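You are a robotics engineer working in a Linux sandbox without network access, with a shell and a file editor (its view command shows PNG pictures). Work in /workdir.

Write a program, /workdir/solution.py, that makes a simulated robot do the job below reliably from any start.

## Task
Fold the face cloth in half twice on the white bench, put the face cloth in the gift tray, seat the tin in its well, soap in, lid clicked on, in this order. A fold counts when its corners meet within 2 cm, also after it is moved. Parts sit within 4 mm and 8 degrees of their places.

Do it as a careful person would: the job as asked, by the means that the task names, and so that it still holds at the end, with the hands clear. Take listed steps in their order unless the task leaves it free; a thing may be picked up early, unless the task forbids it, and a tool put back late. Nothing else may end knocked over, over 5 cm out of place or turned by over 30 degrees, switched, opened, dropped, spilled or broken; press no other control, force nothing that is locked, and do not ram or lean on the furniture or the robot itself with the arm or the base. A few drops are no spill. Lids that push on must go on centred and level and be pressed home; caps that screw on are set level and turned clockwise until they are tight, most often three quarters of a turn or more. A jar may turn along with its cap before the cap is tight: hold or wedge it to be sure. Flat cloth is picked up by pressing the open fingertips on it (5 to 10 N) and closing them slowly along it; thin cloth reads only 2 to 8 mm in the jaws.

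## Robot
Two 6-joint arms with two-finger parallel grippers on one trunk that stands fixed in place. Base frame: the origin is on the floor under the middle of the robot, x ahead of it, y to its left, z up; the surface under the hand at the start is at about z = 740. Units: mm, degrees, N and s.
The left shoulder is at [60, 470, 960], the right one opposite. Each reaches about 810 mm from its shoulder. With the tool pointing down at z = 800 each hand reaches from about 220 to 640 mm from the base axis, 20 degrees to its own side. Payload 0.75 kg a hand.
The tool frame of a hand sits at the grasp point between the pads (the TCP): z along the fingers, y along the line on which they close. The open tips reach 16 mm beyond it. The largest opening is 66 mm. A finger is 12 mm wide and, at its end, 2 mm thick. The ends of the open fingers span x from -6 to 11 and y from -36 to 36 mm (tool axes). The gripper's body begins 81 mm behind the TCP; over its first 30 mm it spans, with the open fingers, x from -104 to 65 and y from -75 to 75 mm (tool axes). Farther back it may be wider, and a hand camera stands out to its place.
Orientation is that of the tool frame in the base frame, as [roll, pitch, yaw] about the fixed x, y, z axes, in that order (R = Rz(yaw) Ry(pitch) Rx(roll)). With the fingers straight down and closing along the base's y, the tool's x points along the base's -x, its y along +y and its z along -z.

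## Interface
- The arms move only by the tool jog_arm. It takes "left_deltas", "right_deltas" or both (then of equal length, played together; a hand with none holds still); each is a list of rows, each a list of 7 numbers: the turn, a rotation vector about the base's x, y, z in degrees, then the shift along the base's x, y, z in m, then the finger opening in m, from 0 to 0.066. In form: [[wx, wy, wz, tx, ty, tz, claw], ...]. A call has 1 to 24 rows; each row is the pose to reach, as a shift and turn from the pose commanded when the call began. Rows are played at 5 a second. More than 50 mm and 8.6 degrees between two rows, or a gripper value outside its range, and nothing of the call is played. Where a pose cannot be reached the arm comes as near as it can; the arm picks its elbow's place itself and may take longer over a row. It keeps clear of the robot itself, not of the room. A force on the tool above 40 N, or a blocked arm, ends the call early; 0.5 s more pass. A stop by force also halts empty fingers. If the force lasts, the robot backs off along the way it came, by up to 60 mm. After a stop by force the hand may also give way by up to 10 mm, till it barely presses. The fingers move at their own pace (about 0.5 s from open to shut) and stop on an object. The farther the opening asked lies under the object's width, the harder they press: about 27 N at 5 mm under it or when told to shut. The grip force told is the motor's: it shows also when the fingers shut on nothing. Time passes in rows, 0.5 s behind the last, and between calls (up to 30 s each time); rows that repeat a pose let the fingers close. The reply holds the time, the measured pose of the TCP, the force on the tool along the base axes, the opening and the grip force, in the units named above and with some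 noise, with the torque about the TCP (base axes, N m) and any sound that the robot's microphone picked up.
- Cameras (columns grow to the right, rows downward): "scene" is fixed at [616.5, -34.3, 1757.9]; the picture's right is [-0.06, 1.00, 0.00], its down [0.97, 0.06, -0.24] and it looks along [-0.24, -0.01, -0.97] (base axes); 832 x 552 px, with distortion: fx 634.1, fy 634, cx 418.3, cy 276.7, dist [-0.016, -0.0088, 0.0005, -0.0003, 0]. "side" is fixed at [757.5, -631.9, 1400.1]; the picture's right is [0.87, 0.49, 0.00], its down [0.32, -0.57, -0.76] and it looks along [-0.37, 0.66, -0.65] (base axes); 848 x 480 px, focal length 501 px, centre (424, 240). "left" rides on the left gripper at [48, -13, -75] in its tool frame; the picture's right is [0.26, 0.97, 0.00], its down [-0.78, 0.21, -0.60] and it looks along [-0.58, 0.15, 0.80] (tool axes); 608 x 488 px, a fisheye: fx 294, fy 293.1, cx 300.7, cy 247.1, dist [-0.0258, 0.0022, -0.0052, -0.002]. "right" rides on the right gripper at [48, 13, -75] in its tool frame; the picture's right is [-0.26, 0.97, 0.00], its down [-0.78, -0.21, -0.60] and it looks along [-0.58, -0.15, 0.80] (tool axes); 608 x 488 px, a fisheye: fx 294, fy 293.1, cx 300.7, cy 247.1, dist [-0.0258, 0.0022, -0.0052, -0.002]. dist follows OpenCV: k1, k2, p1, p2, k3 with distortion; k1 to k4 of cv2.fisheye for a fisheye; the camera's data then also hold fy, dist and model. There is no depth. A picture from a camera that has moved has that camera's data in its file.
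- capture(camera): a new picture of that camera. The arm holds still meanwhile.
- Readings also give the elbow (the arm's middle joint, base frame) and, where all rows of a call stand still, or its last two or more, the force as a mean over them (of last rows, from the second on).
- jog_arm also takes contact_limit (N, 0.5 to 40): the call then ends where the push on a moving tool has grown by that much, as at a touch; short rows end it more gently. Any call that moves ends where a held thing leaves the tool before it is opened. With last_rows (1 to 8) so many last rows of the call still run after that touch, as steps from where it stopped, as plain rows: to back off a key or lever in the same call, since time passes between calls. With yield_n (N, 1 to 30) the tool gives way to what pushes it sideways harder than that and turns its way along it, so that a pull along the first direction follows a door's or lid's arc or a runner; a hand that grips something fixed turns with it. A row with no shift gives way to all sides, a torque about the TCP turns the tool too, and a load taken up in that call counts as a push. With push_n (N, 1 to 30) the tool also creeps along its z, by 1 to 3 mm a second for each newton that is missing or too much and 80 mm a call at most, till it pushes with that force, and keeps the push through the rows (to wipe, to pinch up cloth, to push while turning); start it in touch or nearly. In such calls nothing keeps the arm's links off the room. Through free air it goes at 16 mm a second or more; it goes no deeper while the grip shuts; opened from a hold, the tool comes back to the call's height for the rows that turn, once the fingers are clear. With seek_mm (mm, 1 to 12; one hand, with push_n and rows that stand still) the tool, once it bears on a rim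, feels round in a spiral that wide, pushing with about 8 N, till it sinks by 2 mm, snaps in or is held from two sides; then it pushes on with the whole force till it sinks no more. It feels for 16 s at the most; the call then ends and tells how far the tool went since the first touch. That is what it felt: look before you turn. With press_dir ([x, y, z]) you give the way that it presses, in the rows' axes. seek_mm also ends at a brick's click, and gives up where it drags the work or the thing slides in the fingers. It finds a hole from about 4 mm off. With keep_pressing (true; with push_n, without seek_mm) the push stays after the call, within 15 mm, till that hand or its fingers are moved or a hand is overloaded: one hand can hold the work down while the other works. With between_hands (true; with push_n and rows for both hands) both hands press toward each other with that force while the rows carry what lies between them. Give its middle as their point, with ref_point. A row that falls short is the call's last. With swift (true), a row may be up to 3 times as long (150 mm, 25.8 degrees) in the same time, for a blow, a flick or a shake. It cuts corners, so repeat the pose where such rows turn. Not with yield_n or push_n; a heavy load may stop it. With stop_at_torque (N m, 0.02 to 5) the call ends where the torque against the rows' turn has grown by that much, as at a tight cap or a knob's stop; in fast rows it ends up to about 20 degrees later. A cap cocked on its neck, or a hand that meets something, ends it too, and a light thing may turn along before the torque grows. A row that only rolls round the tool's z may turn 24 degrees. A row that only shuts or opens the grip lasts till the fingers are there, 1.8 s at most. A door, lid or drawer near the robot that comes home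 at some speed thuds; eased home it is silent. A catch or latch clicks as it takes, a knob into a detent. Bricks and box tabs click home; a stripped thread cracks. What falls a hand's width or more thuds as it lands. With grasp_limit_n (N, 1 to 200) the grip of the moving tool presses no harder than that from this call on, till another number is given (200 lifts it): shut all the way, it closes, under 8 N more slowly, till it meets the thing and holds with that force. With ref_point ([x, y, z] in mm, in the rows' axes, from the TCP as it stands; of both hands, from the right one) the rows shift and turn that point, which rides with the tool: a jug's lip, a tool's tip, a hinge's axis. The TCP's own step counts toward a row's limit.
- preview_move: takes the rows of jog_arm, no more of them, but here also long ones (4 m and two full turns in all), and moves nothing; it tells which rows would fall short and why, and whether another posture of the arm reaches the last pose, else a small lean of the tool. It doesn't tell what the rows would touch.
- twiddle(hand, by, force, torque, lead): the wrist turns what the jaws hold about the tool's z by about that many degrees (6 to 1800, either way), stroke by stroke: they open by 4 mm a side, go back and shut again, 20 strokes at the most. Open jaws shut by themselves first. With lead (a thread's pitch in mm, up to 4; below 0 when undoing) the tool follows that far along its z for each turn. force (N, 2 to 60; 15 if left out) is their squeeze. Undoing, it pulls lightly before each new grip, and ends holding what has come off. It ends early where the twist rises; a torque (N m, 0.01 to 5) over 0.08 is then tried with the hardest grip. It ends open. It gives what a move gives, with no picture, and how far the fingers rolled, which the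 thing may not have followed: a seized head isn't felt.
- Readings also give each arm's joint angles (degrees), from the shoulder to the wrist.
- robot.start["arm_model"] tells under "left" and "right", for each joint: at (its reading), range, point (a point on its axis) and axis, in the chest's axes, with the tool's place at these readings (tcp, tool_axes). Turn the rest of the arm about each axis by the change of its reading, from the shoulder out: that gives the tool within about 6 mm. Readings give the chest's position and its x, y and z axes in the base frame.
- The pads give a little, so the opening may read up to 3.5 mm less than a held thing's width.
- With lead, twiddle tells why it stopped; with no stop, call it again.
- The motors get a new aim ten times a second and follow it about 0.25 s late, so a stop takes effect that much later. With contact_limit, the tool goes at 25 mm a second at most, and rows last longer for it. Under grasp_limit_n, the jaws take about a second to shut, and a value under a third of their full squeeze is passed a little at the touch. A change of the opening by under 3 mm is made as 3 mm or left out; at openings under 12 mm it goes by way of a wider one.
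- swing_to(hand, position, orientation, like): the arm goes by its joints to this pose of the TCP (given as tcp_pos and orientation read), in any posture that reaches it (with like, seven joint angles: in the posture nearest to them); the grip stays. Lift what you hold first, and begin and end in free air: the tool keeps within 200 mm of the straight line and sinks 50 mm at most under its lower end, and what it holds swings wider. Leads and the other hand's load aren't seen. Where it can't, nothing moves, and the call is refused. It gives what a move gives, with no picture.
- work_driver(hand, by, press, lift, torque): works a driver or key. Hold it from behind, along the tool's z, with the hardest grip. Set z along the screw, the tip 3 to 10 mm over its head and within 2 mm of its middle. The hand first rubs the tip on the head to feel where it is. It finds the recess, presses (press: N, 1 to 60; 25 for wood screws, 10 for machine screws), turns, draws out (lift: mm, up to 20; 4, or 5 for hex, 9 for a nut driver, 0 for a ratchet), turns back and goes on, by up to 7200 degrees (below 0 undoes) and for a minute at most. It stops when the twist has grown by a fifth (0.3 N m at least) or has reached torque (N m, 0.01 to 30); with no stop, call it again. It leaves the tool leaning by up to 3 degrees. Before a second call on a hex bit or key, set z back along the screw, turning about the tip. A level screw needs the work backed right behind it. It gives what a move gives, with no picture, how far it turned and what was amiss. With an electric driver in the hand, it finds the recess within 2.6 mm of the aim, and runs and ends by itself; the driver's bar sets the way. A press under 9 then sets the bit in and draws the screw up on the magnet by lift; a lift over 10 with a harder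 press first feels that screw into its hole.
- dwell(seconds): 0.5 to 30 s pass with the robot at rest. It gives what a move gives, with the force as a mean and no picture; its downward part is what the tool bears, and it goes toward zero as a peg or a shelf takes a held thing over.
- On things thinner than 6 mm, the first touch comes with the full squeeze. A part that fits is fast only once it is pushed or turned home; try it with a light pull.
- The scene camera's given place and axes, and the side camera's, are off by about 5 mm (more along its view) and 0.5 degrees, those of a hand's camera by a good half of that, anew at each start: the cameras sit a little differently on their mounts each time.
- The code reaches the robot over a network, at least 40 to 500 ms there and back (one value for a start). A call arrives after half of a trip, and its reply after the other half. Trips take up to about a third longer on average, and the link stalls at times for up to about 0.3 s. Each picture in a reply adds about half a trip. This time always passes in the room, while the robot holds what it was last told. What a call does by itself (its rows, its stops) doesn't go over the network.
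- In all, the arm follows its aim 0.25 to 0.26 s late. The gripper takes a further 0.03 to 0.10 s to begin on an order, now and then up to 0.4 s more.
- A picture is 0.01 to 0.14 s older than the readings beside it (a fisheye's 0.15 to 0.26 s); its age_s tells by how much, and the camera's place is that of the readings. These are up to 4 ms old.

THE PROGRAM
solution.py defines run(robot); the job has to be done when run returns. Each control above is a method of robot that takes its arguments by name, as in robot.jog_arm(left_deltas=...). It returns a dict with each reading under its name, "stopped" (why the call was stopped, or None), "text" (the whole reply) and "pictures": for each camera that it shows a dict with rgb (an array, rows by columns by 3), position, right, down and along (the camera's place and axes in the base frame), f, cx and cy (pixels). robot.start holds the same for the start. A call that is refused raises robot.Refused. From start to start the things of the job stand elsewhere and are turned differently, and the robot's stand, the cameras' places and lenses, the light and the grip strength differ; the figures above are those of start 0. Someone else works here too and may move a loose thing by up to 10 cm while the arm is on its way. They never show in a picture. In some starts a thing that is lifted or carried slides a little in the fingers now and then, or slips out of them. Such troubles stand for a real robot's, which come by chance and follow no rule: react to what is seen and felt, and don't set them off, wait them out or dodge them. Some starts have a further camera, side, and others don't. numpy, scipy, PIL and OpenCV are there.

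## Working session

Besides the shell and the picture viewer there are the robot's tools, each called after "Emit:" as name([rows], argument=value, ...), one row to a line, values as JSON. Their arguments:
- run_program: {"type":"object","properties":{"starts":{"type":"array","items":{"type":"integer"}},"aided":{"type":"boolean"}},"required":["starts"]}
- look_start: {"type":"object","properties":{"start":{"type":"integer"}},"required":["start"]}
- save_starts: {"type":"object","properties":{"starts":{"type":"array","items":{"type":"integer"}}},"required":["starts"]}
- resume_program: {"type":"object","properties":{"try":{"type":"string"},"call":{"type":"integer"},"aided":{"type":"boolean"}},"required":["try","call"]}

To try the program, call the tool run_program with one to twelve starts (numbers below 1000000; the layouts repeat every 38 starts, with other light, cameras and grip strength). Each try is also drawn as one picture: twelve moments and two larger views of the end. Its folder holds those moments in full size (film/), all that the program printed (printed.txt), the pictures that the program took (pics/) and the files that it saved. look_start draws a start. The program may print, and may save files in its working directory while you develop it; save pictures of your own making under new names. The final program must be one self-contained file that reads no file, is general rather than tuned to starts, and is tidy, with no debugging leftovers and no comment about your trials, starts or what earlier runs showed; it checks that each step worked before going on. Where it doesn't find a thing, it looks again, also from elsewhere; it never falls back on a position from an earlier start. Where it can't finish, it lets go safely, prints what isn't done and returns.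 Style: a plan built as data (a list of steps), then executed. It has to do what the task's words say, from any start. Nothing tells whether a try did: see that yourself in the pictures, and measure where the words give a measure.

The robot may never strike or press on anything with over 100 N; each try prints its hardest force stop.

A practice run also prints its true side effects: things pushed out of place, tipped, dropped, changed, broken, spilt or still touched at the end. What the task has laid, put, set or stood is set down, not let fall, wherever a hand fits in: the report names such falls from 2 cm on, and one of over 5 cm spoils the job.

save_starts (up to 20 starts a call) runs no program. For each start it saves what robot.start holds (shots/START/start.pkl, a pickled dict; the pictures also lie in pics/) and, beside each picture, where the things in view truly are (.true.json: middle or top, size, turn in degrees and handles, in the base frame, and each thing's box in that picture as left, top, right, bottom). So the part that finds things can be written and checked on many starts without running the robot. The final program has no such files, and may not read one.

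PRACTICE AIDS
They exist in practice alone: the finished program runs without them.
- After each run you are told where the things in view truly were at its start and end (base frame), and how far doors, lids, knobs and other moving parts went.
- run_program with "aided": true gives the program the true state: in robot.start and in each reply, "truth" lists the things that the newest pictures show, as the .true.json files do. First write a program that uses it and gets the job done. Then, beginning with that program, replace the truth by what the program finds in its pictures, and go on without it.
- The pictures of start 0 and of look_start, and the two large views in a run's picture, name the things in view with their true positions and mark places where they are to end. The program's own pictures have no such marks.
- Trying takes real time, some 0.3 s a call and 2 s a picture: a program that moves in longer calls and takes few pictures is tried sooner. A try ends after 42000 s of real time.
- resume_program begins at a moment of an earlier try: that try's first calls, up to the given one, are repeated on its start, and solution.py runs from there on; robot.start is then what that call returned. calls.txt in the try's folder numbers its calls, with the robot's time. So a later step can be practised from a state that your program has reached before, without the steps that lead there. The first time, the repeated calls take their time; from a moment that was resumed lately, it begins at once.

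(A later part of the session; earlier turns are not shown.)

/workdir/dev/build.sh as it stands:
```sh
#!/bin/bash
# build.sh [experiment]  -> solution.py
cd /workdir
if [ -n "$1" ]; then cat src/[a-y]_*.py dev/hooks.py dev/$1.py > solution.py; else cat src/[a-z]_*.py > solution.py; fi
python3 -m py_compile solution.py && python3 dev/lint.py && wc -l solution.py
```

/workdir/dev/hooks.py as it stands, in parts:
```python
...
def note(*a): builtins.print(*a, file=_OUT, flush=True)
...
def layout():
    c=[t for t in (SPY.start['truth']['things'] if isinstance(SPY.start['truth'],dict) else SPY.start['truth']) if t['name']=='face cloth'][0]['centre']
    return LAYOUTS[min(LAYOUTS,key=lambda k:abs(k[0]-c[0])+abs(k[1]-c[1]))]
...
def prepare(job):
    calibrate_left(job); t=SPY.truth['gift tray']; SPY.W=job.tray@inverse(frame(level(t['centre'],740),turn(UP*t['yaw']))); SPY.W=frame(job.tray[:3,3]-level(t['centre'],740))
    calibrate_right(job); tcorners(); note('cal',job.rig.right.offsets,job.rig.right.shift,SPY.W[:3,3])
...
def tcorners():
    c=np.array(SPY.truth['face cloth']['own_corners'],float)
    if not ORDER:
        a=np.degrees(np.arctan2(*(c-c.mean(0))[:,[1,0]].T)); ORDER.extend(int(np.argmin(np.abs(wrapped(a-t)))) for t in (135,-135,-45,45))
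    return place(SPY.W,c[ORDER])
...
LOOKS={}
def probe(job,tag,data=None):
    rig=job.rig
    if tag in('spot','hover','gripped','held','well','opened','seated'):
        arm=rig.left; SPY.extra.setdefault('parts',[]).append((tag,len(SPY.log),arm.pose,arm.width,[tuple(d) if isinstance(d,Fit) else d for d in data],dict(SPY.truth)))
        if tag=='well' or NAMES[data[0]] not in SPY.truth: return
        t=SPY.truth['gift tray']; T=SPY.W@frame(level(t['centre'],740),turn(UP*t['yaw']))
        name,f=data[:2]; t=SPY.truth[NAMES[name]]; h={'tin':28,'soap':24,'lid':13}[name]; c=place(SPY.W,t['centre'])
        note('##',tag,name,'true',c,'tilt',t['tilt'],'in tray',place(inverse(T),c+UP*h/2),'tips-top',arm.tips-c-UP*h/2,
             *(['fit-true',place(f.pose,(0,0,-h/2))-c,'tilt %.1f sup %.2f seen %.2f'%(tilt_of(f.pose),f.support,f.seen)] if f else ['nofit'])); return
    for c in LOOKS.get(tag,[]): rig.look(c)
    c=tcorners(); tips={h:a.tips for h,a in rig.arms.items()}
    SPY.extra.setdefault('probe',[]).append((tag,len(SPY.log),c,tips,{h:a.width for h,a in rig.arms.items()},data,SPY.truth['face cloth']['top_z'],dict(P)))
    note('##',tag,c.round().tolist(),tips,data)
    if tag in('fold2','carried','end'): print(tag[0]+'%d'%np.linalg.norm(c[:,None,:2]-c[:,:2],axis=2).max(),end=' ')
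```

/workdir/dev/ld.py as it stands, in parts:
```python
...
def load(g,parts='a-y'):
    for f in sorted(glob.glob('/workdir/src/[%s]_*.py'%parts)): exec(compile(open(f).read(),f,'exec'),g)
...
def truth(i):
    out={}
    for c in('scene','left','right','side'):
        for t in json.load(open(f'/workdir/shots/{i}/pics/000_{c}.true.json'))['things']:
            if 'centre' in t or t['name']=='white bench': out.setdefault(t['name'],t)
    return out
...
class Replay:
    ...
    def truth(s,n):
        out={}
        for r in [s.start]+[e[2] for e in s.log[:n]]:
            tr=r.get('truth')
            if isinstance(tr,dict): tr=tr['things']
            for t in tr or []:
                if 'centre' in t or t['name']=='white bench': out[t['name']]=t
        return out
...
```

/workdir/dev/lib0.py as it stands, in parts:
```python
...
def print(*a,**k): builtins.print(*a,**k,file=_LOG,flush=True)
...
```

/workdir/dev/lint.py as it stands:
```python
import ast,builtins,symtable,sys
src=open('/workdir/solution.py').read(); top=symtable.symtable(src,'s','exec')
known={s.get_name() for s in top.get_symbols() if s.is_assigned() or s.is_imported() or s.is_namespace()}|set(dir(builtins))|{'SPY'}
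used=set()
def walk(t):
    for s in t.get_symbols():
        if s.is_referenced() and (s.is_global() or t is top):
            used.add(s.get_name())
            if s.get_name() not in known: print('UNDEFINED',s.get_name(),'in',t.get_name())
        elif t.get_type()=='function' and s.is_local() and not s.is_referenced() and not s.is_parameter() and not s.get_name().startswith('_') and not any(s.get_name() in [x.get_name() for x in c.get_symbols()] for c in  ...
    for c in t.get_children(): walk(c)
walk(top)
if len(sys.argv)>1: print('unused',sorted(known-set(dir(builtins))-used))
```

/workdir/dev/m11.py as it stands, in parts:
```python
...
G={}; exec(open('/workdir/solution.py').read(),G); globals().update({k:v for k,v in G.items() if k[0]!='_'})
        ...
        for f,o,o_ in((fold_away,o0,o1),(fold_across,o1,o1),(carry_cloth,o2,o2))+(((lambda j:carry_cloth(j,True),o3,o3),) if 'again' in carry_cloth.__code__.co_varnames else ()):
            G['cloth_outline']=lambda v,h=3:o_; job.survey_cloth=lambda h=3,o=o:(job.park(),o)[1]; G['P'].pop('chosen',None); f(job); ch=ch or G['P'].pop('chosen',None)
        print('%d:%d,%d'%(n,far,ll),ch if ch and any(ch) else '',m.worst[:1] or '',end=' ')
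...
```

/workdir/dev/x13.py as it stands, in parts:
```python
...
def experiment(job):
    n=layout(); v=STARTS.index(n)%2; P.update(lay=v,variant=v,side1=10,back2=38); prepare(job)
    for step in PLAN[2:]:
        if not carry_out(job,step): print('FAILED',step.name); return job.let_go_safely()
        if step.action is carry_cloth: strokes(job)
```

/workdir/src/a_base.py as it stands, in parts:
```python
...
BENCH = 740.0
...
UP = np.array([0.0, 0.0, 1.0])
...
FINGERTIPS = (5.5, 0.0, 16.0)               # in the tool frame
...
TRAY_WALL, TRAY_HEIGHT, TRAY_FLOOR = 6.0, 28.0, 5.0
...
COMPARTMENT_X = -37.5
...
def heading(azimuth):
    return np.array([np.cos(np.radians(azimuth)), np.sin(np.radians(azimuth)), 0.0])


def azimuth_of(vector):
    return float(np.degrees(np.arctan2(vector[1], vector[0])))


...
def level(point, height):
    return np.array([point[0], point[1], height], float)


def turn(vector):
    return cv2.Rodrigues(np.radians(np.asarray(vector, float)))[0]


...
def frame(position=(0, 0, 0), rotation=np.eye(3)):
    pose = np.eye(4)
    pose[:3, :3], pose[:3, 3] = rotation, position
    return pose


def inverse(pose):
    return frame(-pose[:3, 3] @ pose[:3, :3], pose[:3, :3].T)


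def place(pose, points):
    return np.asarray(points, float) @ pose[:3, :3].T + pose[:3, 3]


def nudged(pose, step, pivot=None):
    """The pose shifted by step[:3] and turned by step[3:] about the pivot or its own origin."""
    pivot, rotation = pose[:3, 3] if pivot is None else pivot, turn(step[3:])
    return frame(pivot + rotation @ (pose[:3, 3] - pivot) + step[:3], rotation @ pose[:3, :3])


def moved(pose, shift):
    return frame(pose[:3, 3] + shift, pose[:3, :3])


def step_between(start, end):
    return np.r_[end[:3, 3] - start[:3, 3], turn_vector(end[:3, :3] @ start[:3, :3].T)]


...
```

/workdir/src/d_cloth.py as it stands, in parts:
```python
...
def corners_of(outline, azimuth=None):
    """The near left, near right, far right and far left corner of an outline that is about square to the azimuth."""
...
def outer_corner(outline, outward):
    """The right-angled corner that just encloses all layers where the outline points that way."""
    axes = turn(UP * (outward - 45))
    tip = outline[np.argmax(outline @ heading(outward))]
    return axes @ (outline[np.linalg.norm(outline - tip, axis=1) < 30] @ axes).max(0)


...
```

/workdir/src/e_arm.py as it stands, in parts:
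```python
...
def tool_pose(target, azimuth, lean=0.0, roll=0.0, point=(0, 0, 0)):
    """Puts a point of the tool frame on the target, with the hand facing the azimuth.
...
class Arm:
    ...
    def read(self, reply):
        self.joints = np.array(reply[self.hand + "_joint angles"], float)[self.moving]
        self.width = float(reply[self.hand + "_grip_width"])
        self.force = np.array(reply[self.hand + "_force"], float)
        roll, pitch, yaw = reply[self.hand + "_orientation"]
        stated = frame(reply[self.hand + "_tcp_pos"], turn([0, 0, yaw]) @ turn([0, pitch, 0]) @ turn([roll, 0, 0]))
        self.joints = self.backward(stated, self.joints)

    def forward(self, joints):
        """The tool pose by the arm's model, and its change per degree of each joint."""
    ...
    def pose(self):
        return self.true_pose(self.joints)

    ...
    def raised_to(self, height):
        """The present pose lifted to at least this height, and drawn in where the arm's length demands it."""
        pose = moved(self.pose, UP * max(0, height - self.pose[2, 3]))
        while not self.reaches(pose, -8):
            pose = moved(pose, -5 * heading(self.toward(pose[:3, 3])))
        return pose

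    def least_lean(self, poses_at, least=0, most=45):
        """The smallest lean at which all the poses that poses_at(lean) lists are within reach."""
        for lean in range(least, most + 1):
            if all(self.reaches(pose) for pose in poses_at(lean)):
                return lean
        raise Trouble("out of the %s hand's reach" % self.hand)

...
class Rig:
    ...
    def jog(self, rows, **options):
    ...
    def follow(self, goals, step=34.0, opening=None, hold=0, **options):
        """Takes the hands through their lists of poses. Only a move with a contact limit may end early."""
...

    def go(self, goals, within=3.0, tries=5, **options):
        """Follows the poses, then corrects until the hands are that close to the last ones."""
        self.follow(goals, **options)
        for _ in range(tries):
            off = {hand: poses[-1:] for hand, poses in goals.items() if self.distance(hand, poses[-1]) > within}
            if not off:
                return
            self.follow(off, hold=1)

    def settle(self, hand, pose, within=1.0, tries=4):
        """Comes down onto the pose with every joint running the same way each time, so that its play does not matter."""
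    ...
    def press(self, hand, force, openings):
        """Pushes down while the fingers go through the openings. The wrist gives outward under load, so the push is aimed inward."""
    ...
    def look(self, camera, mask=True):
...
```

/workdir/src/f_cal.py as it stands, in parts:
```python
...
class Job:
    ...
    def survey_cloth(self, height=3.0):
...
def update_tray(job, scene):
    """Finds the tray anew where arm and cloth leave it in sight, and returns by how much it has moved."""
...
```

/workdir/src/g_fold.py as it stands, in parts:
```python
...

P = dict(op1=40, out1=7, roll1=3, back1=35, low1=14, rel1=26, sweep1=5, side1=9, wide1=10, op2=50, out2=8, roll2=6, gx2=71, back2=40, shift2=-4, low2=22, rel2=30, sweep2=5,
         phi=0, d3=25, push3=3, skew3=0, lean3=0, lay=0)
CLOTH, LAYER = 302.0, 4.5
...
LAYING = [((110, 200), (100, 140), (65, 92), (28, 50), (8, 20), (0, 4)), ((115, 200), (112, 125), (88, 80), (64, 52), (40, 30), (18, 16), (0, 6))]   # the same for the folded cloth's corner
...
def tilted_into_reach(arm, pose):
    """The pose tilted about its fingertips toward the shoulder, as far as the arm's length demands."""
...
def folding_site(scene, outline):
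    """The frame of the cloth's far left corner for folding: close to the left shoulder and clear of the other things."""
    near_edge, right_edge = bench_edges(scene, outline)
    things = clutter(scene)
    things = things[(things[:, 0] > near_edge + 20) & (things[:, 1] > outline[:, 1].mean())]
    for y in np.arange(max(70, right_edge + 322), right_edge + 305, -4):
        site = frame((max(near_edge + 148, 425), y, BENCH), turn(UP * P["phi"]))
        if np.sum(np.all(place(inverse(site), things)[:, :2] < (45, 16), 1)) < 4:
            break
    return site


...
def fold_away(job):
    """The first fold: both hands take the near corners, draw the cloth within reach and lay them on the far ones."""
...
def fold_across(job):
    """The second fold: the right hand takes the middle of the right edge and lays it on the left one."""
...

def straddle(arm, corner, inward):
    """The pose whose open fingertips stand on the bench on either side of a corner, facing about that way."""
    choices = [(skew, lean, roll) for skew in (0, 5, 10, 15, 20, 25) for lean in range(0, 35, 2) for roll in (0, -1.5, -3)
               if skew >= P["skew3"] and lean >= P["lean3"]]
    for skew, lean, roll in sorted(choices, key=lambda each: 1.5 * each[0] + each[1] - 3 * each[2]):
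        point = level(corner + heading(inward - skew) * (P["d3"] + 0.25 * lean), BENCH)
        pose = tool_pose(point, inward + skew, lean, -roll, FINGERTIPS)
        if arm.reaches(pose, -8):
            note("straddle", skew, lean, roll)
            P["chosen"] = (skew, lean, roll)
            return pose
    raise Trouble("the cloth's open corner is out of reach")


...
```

```bash
cd /workdir && cp src/g_fold.py dev/g_fold_028.py && python3 - <<'E'
import re
s=open('src/g_fold.py').read()
i=s.index('def straddle(')
s=s[:i]+'''def scooping(arm, corner):
    """Poses and openings in which the upper fingertip stays on the cloth while the lower one slides under its edge.

    The corner's frame has x across that edge into the cloth, and y out over the other open edge.
    """
    openings = np.arange(P["w0"], P["gap"] / np.cos(np.radians(P["steep"])) - 3.5, -3.0)
    rolls = -np.degrees(np.arcsin(P["gap"] / (openings + 2)))
    rest = place(corner, ((openings[0] + 2) * np.cos(np.radians(rolls[0])) - P["out3"], -P["in3"], P["gap"]))

    def poses(lean):
        return [tool_pose(rest, azimuth_of(corner[:3, 1]), lean, roll, (FINGERTIPS[0], -opening / 2, FINGERTIPS[2]))
                for opening, roll in zip(openings, rolls)]
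    P["lean"] = arm.least_lean(lambda lean: poses(lean) + [moved(poses(lean)[0], UP * 50)])
    return poses(P["lean"]), openings


def slide_along_bench(rig, poses, openings):
    """Sets the lower fingertip down in the first pose, and keeps it pressed on through the others."""
    arm = rig.left
    for _ in range(4):
        height = arm.pose[2, 3]
        rig.press("left", P["push3"], [arm.opening] * 3)
        if height - arm.pose[2, 3] < 1.5:
            break
    probe(rig.job, "touch3", poses[0])
    sunk = UP * (arm.pose[2, 3] - poses[0][2, 3])
    poses, openings = [moved(pose, sunk) for pose in poses for _ in range(P["slow"])], np.repeat(openings, P["slow"])
    rig.trace("left", poses, openings)


def open_corner(job, azimuth):
    outline = job.survey_cloth(10.0)
    corners = corners_of(outline, azimuth)
    azimuth = azimuth_of(corners[2] + corners[3] - corners[0] - corners[1])
    return outline, frame(level(outer_corner(outline, azimuth + 45), BENCH), turn(UP * (azimuth - 90)))


def clamp_corner(job, outline, corner):
    """The left hand takes all four layers by their faces at the open corner."""
    rig, arm = job.rig, job.rig.left
    poses, openings = scooping(arm, corner)
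    rig.follow({"left": [tilted_into_reach(arm, moved(poses[0], UP * 110)), moved(poses[0], UP * 50)]}, step=40, opening=openings[0], grasp_limit_n=200)
    rig.settle("left", moved(poses[0], UP * 24), within=2, tries=2)
    probe(job, "hover3", corner)
    rig.follow({"left": poses[:1]}, step=5, hold=1)
    slide_along_bench(rig, poses, openings)
    probe(job, "under3", corner)
    rig.grip(["left"], 0, 3)
    probe(job, "pinch3", corner)
    return poses[-1]


def laying(arm, corner, hold):
    """The poses that let the hanging cloth down and draw it out, until its open corner has come to this frame."""
    inward, axis = corner[:3, :3] @ heading(-45), corner[:3, :3] @ heading(45)
    grip = corner @ hold
    return [tilted_into_reach(arm, nudged(grip, np.r_[inward * back * P["far3"] + UP * height, axis * share * P["tip3"]], place(grip, FINGERTIPS)))
            for back, height, share in LAYING]


def lay_down(job, corner, path):
    rig, arm = job.rig, job.rig.left
    rig.follow({"left": path}, step=15, hold=2)
    probe(job, "down3", corner)
    poses, openings = scooping(arm, corner)
    slide_along_bench(rig, poses[::-1], openings[::-1])
    probe(job, "open3", corner)
    rig.follow({"left": [moved(arm.pose, UP * 30), tilted_into_reach(arm, moved(arm.pose, UP * 100))]}, step=15)
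    probe(job, "carried", corner)


def carry_cloth(job, to_tray=True):
    """Lifts the folded cloth by its open corner and lays it into the tray's compartment."""
    rig, arm = job.rig, job.rig.left
    outline, corner = open_corner(job, 0)
    probe(job, "fold2", corner)
    update_tray(job, job.scene)
    hold = inverse(corner) @ clamp_corner(job, outline, corner)
    rig.follow({"left": laying(arm, corner, hold)[-2:-4:-1]}, step=15, hold=1)
    probe(job, "lift3", corner)
    rig.follow({"left": laying(arm, corner, hold)[-4::-1]}, step=18, hold=3)
    probe(job, "hang3", corner)
    if not to_tray:
        return lay_down(job, corner, laying(arm, corner, hold)[1:])
    for _ in range(4):
        corner = job.tray @ frame((COMPARTMENT_X - 78, -68, TRAY_FLOOR), turn(UP * 90))
        path = laying(arm, corner, hold)
        rig.follow({"left": [arm.raised_to(path[0][2, 3]), path[0]]}, step=22, hold=2)
        if update_tray(job, rig.look("scene")) < 8:
            return lay_down(job, corner, path[1:])
'''
s=s.replace('phi=0, d3=25, push3=3, skew3=0, lean3=0, lay=0)','phi=0, push3=4, w0=62, gap=16, steep=53, out3=10, in3=24, slow=1, far3=1.0, tip3=55)')
s=s.replace('side1=9,','side1=10,').replace('back2=40','back2=39')
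s=re.sub(r'LAYING = .*\n','LAYING = ((140, 215, 1), (130, 168, 1), (98, 130, 0.9), (62, 92, 0.7), (30, 56, 0.45), (10, 26, 0.2), (0, 2, 0))\n',s)
s=s.replace('''    for y in np.arange(max(70, right_edge + 322), right_edge + 305, -4):''','''    for y in np.arange(max(50, right_edge + 322), right_edge + 305, -4):''')
s=s.replace('''[:, :2] < (45, 16), 1)) < 4''','''[:, :2] < (45, 45), 1)) < 4''')
open('src/g_fold.py','w').write(s)

s=open('src/e_arm.py').read()
s=s.replace('''    def go(self, goals''','''    def trace(self, hand, poses, openings):
        """Plays one pose and one opening in each row."""
        arm = self.arms[hand]
        plan, before = arm.commands(poses), arm.forward(arm.joints + arm.lead)[0]
        for first in range(0, len(plan), 24):
            commands = [entry[0] for entry in plan[first:first + 24]]
            steps = [step_between(before, command) for command in commands]
            self.jog({hand: [[*map(float, gap[3:]), *map(float, gap[:3] / 1000), float(opening / 1000)]
                             for gap, opening in zip(steps, openings[first:])]})
            before = commands[-1]
        arm.lead = plan[-1][2]

    def go(self, goals''')
open('src/e_arm.py','w').write(s)
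E
python3 - <<'E'
import sys; sys.path.insert(0,'/workdir/dev')
from ld import *
load(globals())
t=frame((560,300,740),turn(UP*-90)); c=t@frame((COMPARTMENT_X-78,-68,5),turn(UP*90)); print(c)
E
```

```text
[[  1.    0.    0.  492. ]
 [  0.    1.    0.  415.5]
 [  0.    0.    1.  745. ]
 [  0.    0.    0.    1. ]]
```

```bash
cd /workdir && python3 - <<'E'
s=open('src/g_fold.py').read()
s=s.replace('probe(rig.job, "touch3", poses[0])','probe(None, "touch3", None)')
s=s.replace('''    probe(job, "pinch3", corner)
    return poses[-1]
''','''    probe(job, "pinch3", corner)
    return inverse(corner) @ poses, openings
''')
s=s.replace('''def lay_down(job, corner, path):''','''def lay_down(job, corner, path, scoop, openings):''')
s=s.replace('''    poses, openings = scooping(arm, corner)
    slide_along_bench(rig, poses[::-1], openings[::-1])''','''    slide_along_bench(rig, corner @ scoop[::-1], openings[::-1])''')
s=s.replace('''    hold = inverse(corner) @ clamp_corner(job, outline, corner)
''','''    scoop, openings = clamp_corner(job, outline, corner)
    hold = scoop[-1]
''')
s=s.replace('laying(arm, corner, hold)[1:])','laying(arm, corner, hold)[1:], scoop, openings)').replace('lay_down(job, corner, path[1:])','lay_down(job, corner, path[1:], scoop, openings)')
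open('src/g_fold.py','w').write(s)
s=open('dev/hooks.py').read()
s=s.replace('''def probe(job,tag,data=None):
    rig=job.rig''','''def probe(job,tag,data=None):
    job=SPY.job; rig=job.rig''')
s=s.replace("SPY.truth['face cloth']['top_z'],dict(P)))","SPY.truth['face cloth']['top_z'],dict(P),{h:a.pose for h,a in rig.arms.items()}))")
s=s.replace("note('##',tag,c.round().tolist(),tips,data)","note('##',tag,c.round().tolist())")
open('dev/hooks.py','w').write(s)
s=open('dev/m11.py').read()
s=s.replace("ch=ch or G['P'].pop('chosen',None)","ch=[G['P'].get('lean')]")
open('dev/m11.py','w').write(s)
E
cat > dev/x14.py <<'E'
LOOKS.update(touch3=['left'],under3=['left'],pinch3=['left'],lift3=['left'],hang3=['left','side'],down3=['left'],open3=['left'],carried=['left'])
STARTS=[0,2,3,4,5,9,12,13,16,21,26,31]
VARIANTS=[dict(gap=16,steep=53),dict(gap=13,steep=53),dict(gap=19,steep=53),dict(gap=16,steep=63)]
def experiment(job):
    i=STARTS.index(layout())
    if 'side' not in job.rig.fixed: LOOKS['hang3']=['left']
    prepare(job); fold_away(job); fold_across(job)
    for cycle in range(3):
        P.update(VARIANTS[(i+cycle)%4]); P.update([dict(tip3=55,far3=1.0),dict(tip3=10,far3=.85)][(i//4+cycle)%2])
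        carry_cloth(job,cycle==2)
        c=tcorners()
        if np.linalg.norm(c[:,None,:2]-c[:,:2],axis=2).max()>45: break
    job.survey_cloth()
E
dev/build.sh x14 && python3 dev/m11.py
```

```text
1664 solution.py
0:425,22  [(52, 'left', 0, 5, 14, 9, [525.0, 321.0, 760.0])] 
 1 [']=lambda v,h=3:o_; job.survey_cloth=lambda ', 'line 1229, in carry_cloth', 'line 1207, in laying'] Trouble: out of the left hand's reach
2:425,50  [(53, 'left', 0, 5, -36, 8, [526.0, 400.0, 773.0])] 3:425,22  [(52, 'left', 0, 1, -33, 5, [551.0, 302.0, 759.0])] 4:426,50  [(53, 'left', 0, 5, -22, 11, [525.0, 401.0, 773.0])] 
 5 [']=lambda v,h=3:o_; job.survey_cloth=lambda ', 'line 1237, in carry_cloth', 'line 1207, in laying'] Trouble: out of the left hand's reach

 6 [']=lambda v,h=3:o_; job.survey_cloth=lambda ', 'line 1237, in carry_cloth', 'line 1207, in laying'] Trouble: out of the left hand's reach

 7 [']=lambda v,h=3:o_; job.survey_cloth=lambda ', 'line 1237, in carry_cloth', 'line 1207, in laying'] Trouble: out of the left hand's reach

 8 [']=lambda v,h=3:o_; job.survey_cloth=lambda ', 'line 1237, in carry_cloth', 'line 1207, in laying'] Trouble: out of the left hand's reach
9:425,50  [(53, 'left', 0, 5, 6, 8, [482.0, 412.0, 774.0])] 
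 10 [']=lambda v,h=3:o_; job.survey_cloth=lambda ', 'line 1237, in carry_cloth', 'line 1207, in laying'] Trouble: out of the left hand's reach

 11 [']=lambda v,h=3:o_; job.survey_cloth=lambda ', 'line 1237, in carry_cloth', 'line 1207, in laying'] Trouble: out of the left hand's reach
12:425,50  [(53, 'left', 0, 5, -36, 12, [541.0, 359.0, 772.0])] 13:425,50  [(53, 'left', 0, 5, -21, 5, [503.0, 414.0, 773.0])] 
 14 [']=lambda v,h=3:o_; job.survey_cloth=lambda ', 'line 1237, in carry_cloth', 'line 1207, in laying'] Trouble: out of the left hand's reach

 15 [']=lambda v,h=3:o_; job.survey_cloth=lambda ', 'line 1237, in carry_cloth', 'line 1207, in laying'] Trouble: out of the left hand's reach

 16 [']=lambda v,h=3:o_; job.survey_cloth=lambda ', 'line 1237, in carry_cloth', 'line 1207, in laying'] Trouble: out of the left hand's reach

 17 [']=lambda v,h=3:o_; job.survey_cloth=lambda ', 'line 1237, in carry_cloth', 'line 1207, in laying'] Trouble: out of the left hand's reach

 18 [']=lambda v,h=3:o_; job.survey_cloth=lambda ', 'line 1237, in carry_cloth', 'line 1207, in laying'] Trouble: out of the left hand's reach
19:426,-2  [(52, 'left', 0, 5, 18, 14, [511.0, 298.0, 761.0])] 
 20 [']=lambda v,h=3:o_; job.survey_cloth=lambda ', 'line 1237, in carry_cloth', 'line 1207, in laying'] Trouble: out of the left hand's reach
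21:425,50  [(53, 'left', 0, 1, -38, 8, [553.0, 435.0, 772.0])] 22:434,50  [(52, 'left', 0, 5, -29, 14, [535.0, 341.0, 776.0])] 23:430,14  [(52, 'left', 0, 5, 21, 14, [507.0, 309.0, 761.0])] 24:428,30  [(53, 'left', 0, 5, 29, 15, [497.0, 331.0, 761.0])] 
 25 [']=lambda v,h=3:o_; job.survey_cloth=lambda ', 'line 1237, in carry_cloth', 'line 1207, in laying'] Trouble: out of the left hand's reach
26:425,50  [(53, 'left', 0, 5, -23, 13, [528.0, 380.0, 773.0])] 27:425,10  [(52, 'left', 0, 5, 30, 16, [486.0, 308.0, 761.0])] 28:436,50  [(52, 'left', 0, 5, 6, 6, [539.0, 342.0, 759.0])] 
 29 [']=lambda v,h=3:o_; job.survey_cloth=lambda ', 'line 1237, in carry_cloth', 'line 1207, in laying'] Trouble: out of the left hand's reach
30:425,50  [(53, 'left', 0, 5, -23, 13, [462.0, 453.0, 787.0])] 31:425,50  [(52, 'left', 0, 5, -1, 15, [484.0, 338.0, 773.0])] 32:436,50  [(53, 'left', 0, 1, -37, 12, [559.0, 415.0, 773.0])] 33:425,50  [(53, 'left', 0, 5, 39, 11, [504.0, 386.0, 761.0])] 34:425,10  [(52, 'left', 0, 5, 15, 10, [518.0, 305.0, 760.0])] 
 35 [']=lambda v,h=3:o_; job.survey_cloth=lambda ', 'line 1237, in carry_cloth', 'line 1207, in laying'] Trouble: out of the left hand's reach

 36 [']=lambda v,h=3:o_; job.survey_cloth=lambda ', 'line 1237, in carry_cloth', 'line 1207, in laying'] Trouble: out of the left hand's reach

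 37 [']=lambda v,h=3:o_; job.survey_cloth=lambda ', 'line 1229, in carry_cloth', 'line 1207, in laying'] Trouble: out of the left hand's reach
```

```bash
cd /workdir && python3 - <<'E'
s=open('src/g_fold.py').read()
i=s.index('def scooping('); j=s.index('def slide_along_bench')
s=s[:i]+'''def scoop_openings():
    return np.arange(P["w0"], P["gap"] / np.cos(np.radians(P["steep"])) - 3.5, -3.0)


def scooping(lean):
    """Poses in which the upper fingertip stays on the cloth while the lower one slides under its edge.

    They are given in the open corner's frame: x runs across that edge into the cloth, y out over the other open edge.
    """
    openings = scoop_openings()
    rolls = -np.degrees(np.arcsin(P["gap"] / (openings + 2)))
    rest = ((openings[0] + 2) * np.cos(np.radians(rolls[0])) - P["out3"], -P["in3"], P["gap"])
    return np.array([tool_pose(rest, 90, lean, roll, (FINGERTIPS[0], -opening / 2, FINGERTIPS[2]))
                     for opening, roll in zip(openings, rolls)])


'''+s[j:]
s=s.replace('def clamp_corner(job, outline, corner):','def clamp_corner(job, outline, corner, scoop):')
s=s.replace('    poses, openings = scooping(arm, corner)\n','    poses, openings = corner @ scoop, scoop_openings()\n')
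s=s.replace('    return inverse(corner) @ poses, openings\n','')
s=s.replace('def lay_down(job, corner, path, scoop, openings):','def lay_down(job, corner, path, scoop):').replace('corner @ scoop[::-1], openings[::-1])','corner @ scoop[::-1], scoop_openings()[::-1])')
s=s.replace(', scoop, openings)',', scoop)')
s=s.replace('''    scoop, openings = clamp_corner(job, outline, corner)
''','''    P["lean"] = arm.least_lean(lambda lean: [moved(each @ pose, UP * 30) for each in (corner, corner_in_tray(job)) for pose in scooping(lean)[[0, -1]]])
    scoop = scooping(P["lean"])
    clamp_corner(job, outline, corner, scoop)
''')
s=s.replace('corner = job.tray @ frame((COMPARTMENT_X - 78, -68, TRAY_FLOOR), turn(UP * 90))','corner = corner_in_tray(job)')
s=s.replace('def carry_cloth(','''def corner_in_tray(job):
    return job.tray @ frame((COMPARTMENT_X - 68, 76, TRAY_FLOOR))


def carry_cloth(''')
s=s.replace('steep=53','steep=58')
open('src/g_fold.py','w').write(s)
E
sed -i 's/^VARIANTS=.*/VARIANTS=[dict(gap=16,steep=58),dict(gap=13,steep=58),dict(gap=19,steep=58),dict(gap=16,steep=67)]/' dev/x14.py
dev/build.sh x14 && python3 dev/m11.py; PP="tip3=10,far3=.85,steep=67" python3 dev/m11.py
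```

```text
1669 solution.py
0:425,22   
 1 [']=lambda v,h=3:o_; job.survey_cloth=lambda ', 'line 1234, in carry_cloth', 'line 1206, in laying'] Trouble: out of the left hand's reach
2:425,50   3:425,22 [10]  4:426,50   5:474,50 [10]  6:430,6 [5]  7:436,-18 [7]  8:436,14   9:425,50   10:432,6 [2]  11:426,10   12:425,50 [1]  13:425,50   14:474,86 [5]  15:425,50   16:426,22 [8]  
 17 [']=lambda v,h=3:o_; job.survey_cloth=lambda ', 'line 1234, in carry_cloth', 'line 1206, in laying'] Trouble: out of the left hand's reach
18:488,50 [12]  19:426,-2   20:425,34   21:425,50 [7] [(53, 'left', 0, 2, -59, 14, [509.0, 323.0, 924.0])] 22:434,50   23:430,14   24:428,30   25:425,6   26:425,50   27:425,10   28:436,50 [3]  29:428,-6 [4]  30:425,50   31:425,50   32:436,50 [4]  33:425,50   34:425,10   35:478,34 [8]  36:434,14   
 37 [']=lambda v,h=3:o_; job.survey_cloth=lambda ', 'line 1234, in carry_cloth', 'line 1206, in laying'] Trouble: out of the left hand's reach
0:425,22   1:425,-42 [12]  2:425,50   3:425,22 [9]  4:426,50   5:474,50 [10]  6:430,6 [5]  7:436,-18 [7]  8:436,14   9:425,50   10:432,6 [2]  11:426,10   12:425,50 [1]  13:425,50   14:474,86 [5]  15:425,50   16:426,22 [8]  17:425,-38 [10]  18:488,50 [12]  19:426,-2   20:425,34   21:425,50 [5]  22:434,50   23:430,14   24:428,30   25:425,6   26:425,50   27:425,10   28:436,50 [3]  29:428,-6 [4]  30:425,50   31:425,50   32:436,50 [4]  33:425,50   34:425,10   35:478,34 [8]  36:434,14   37:440,-58 [25]  
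```

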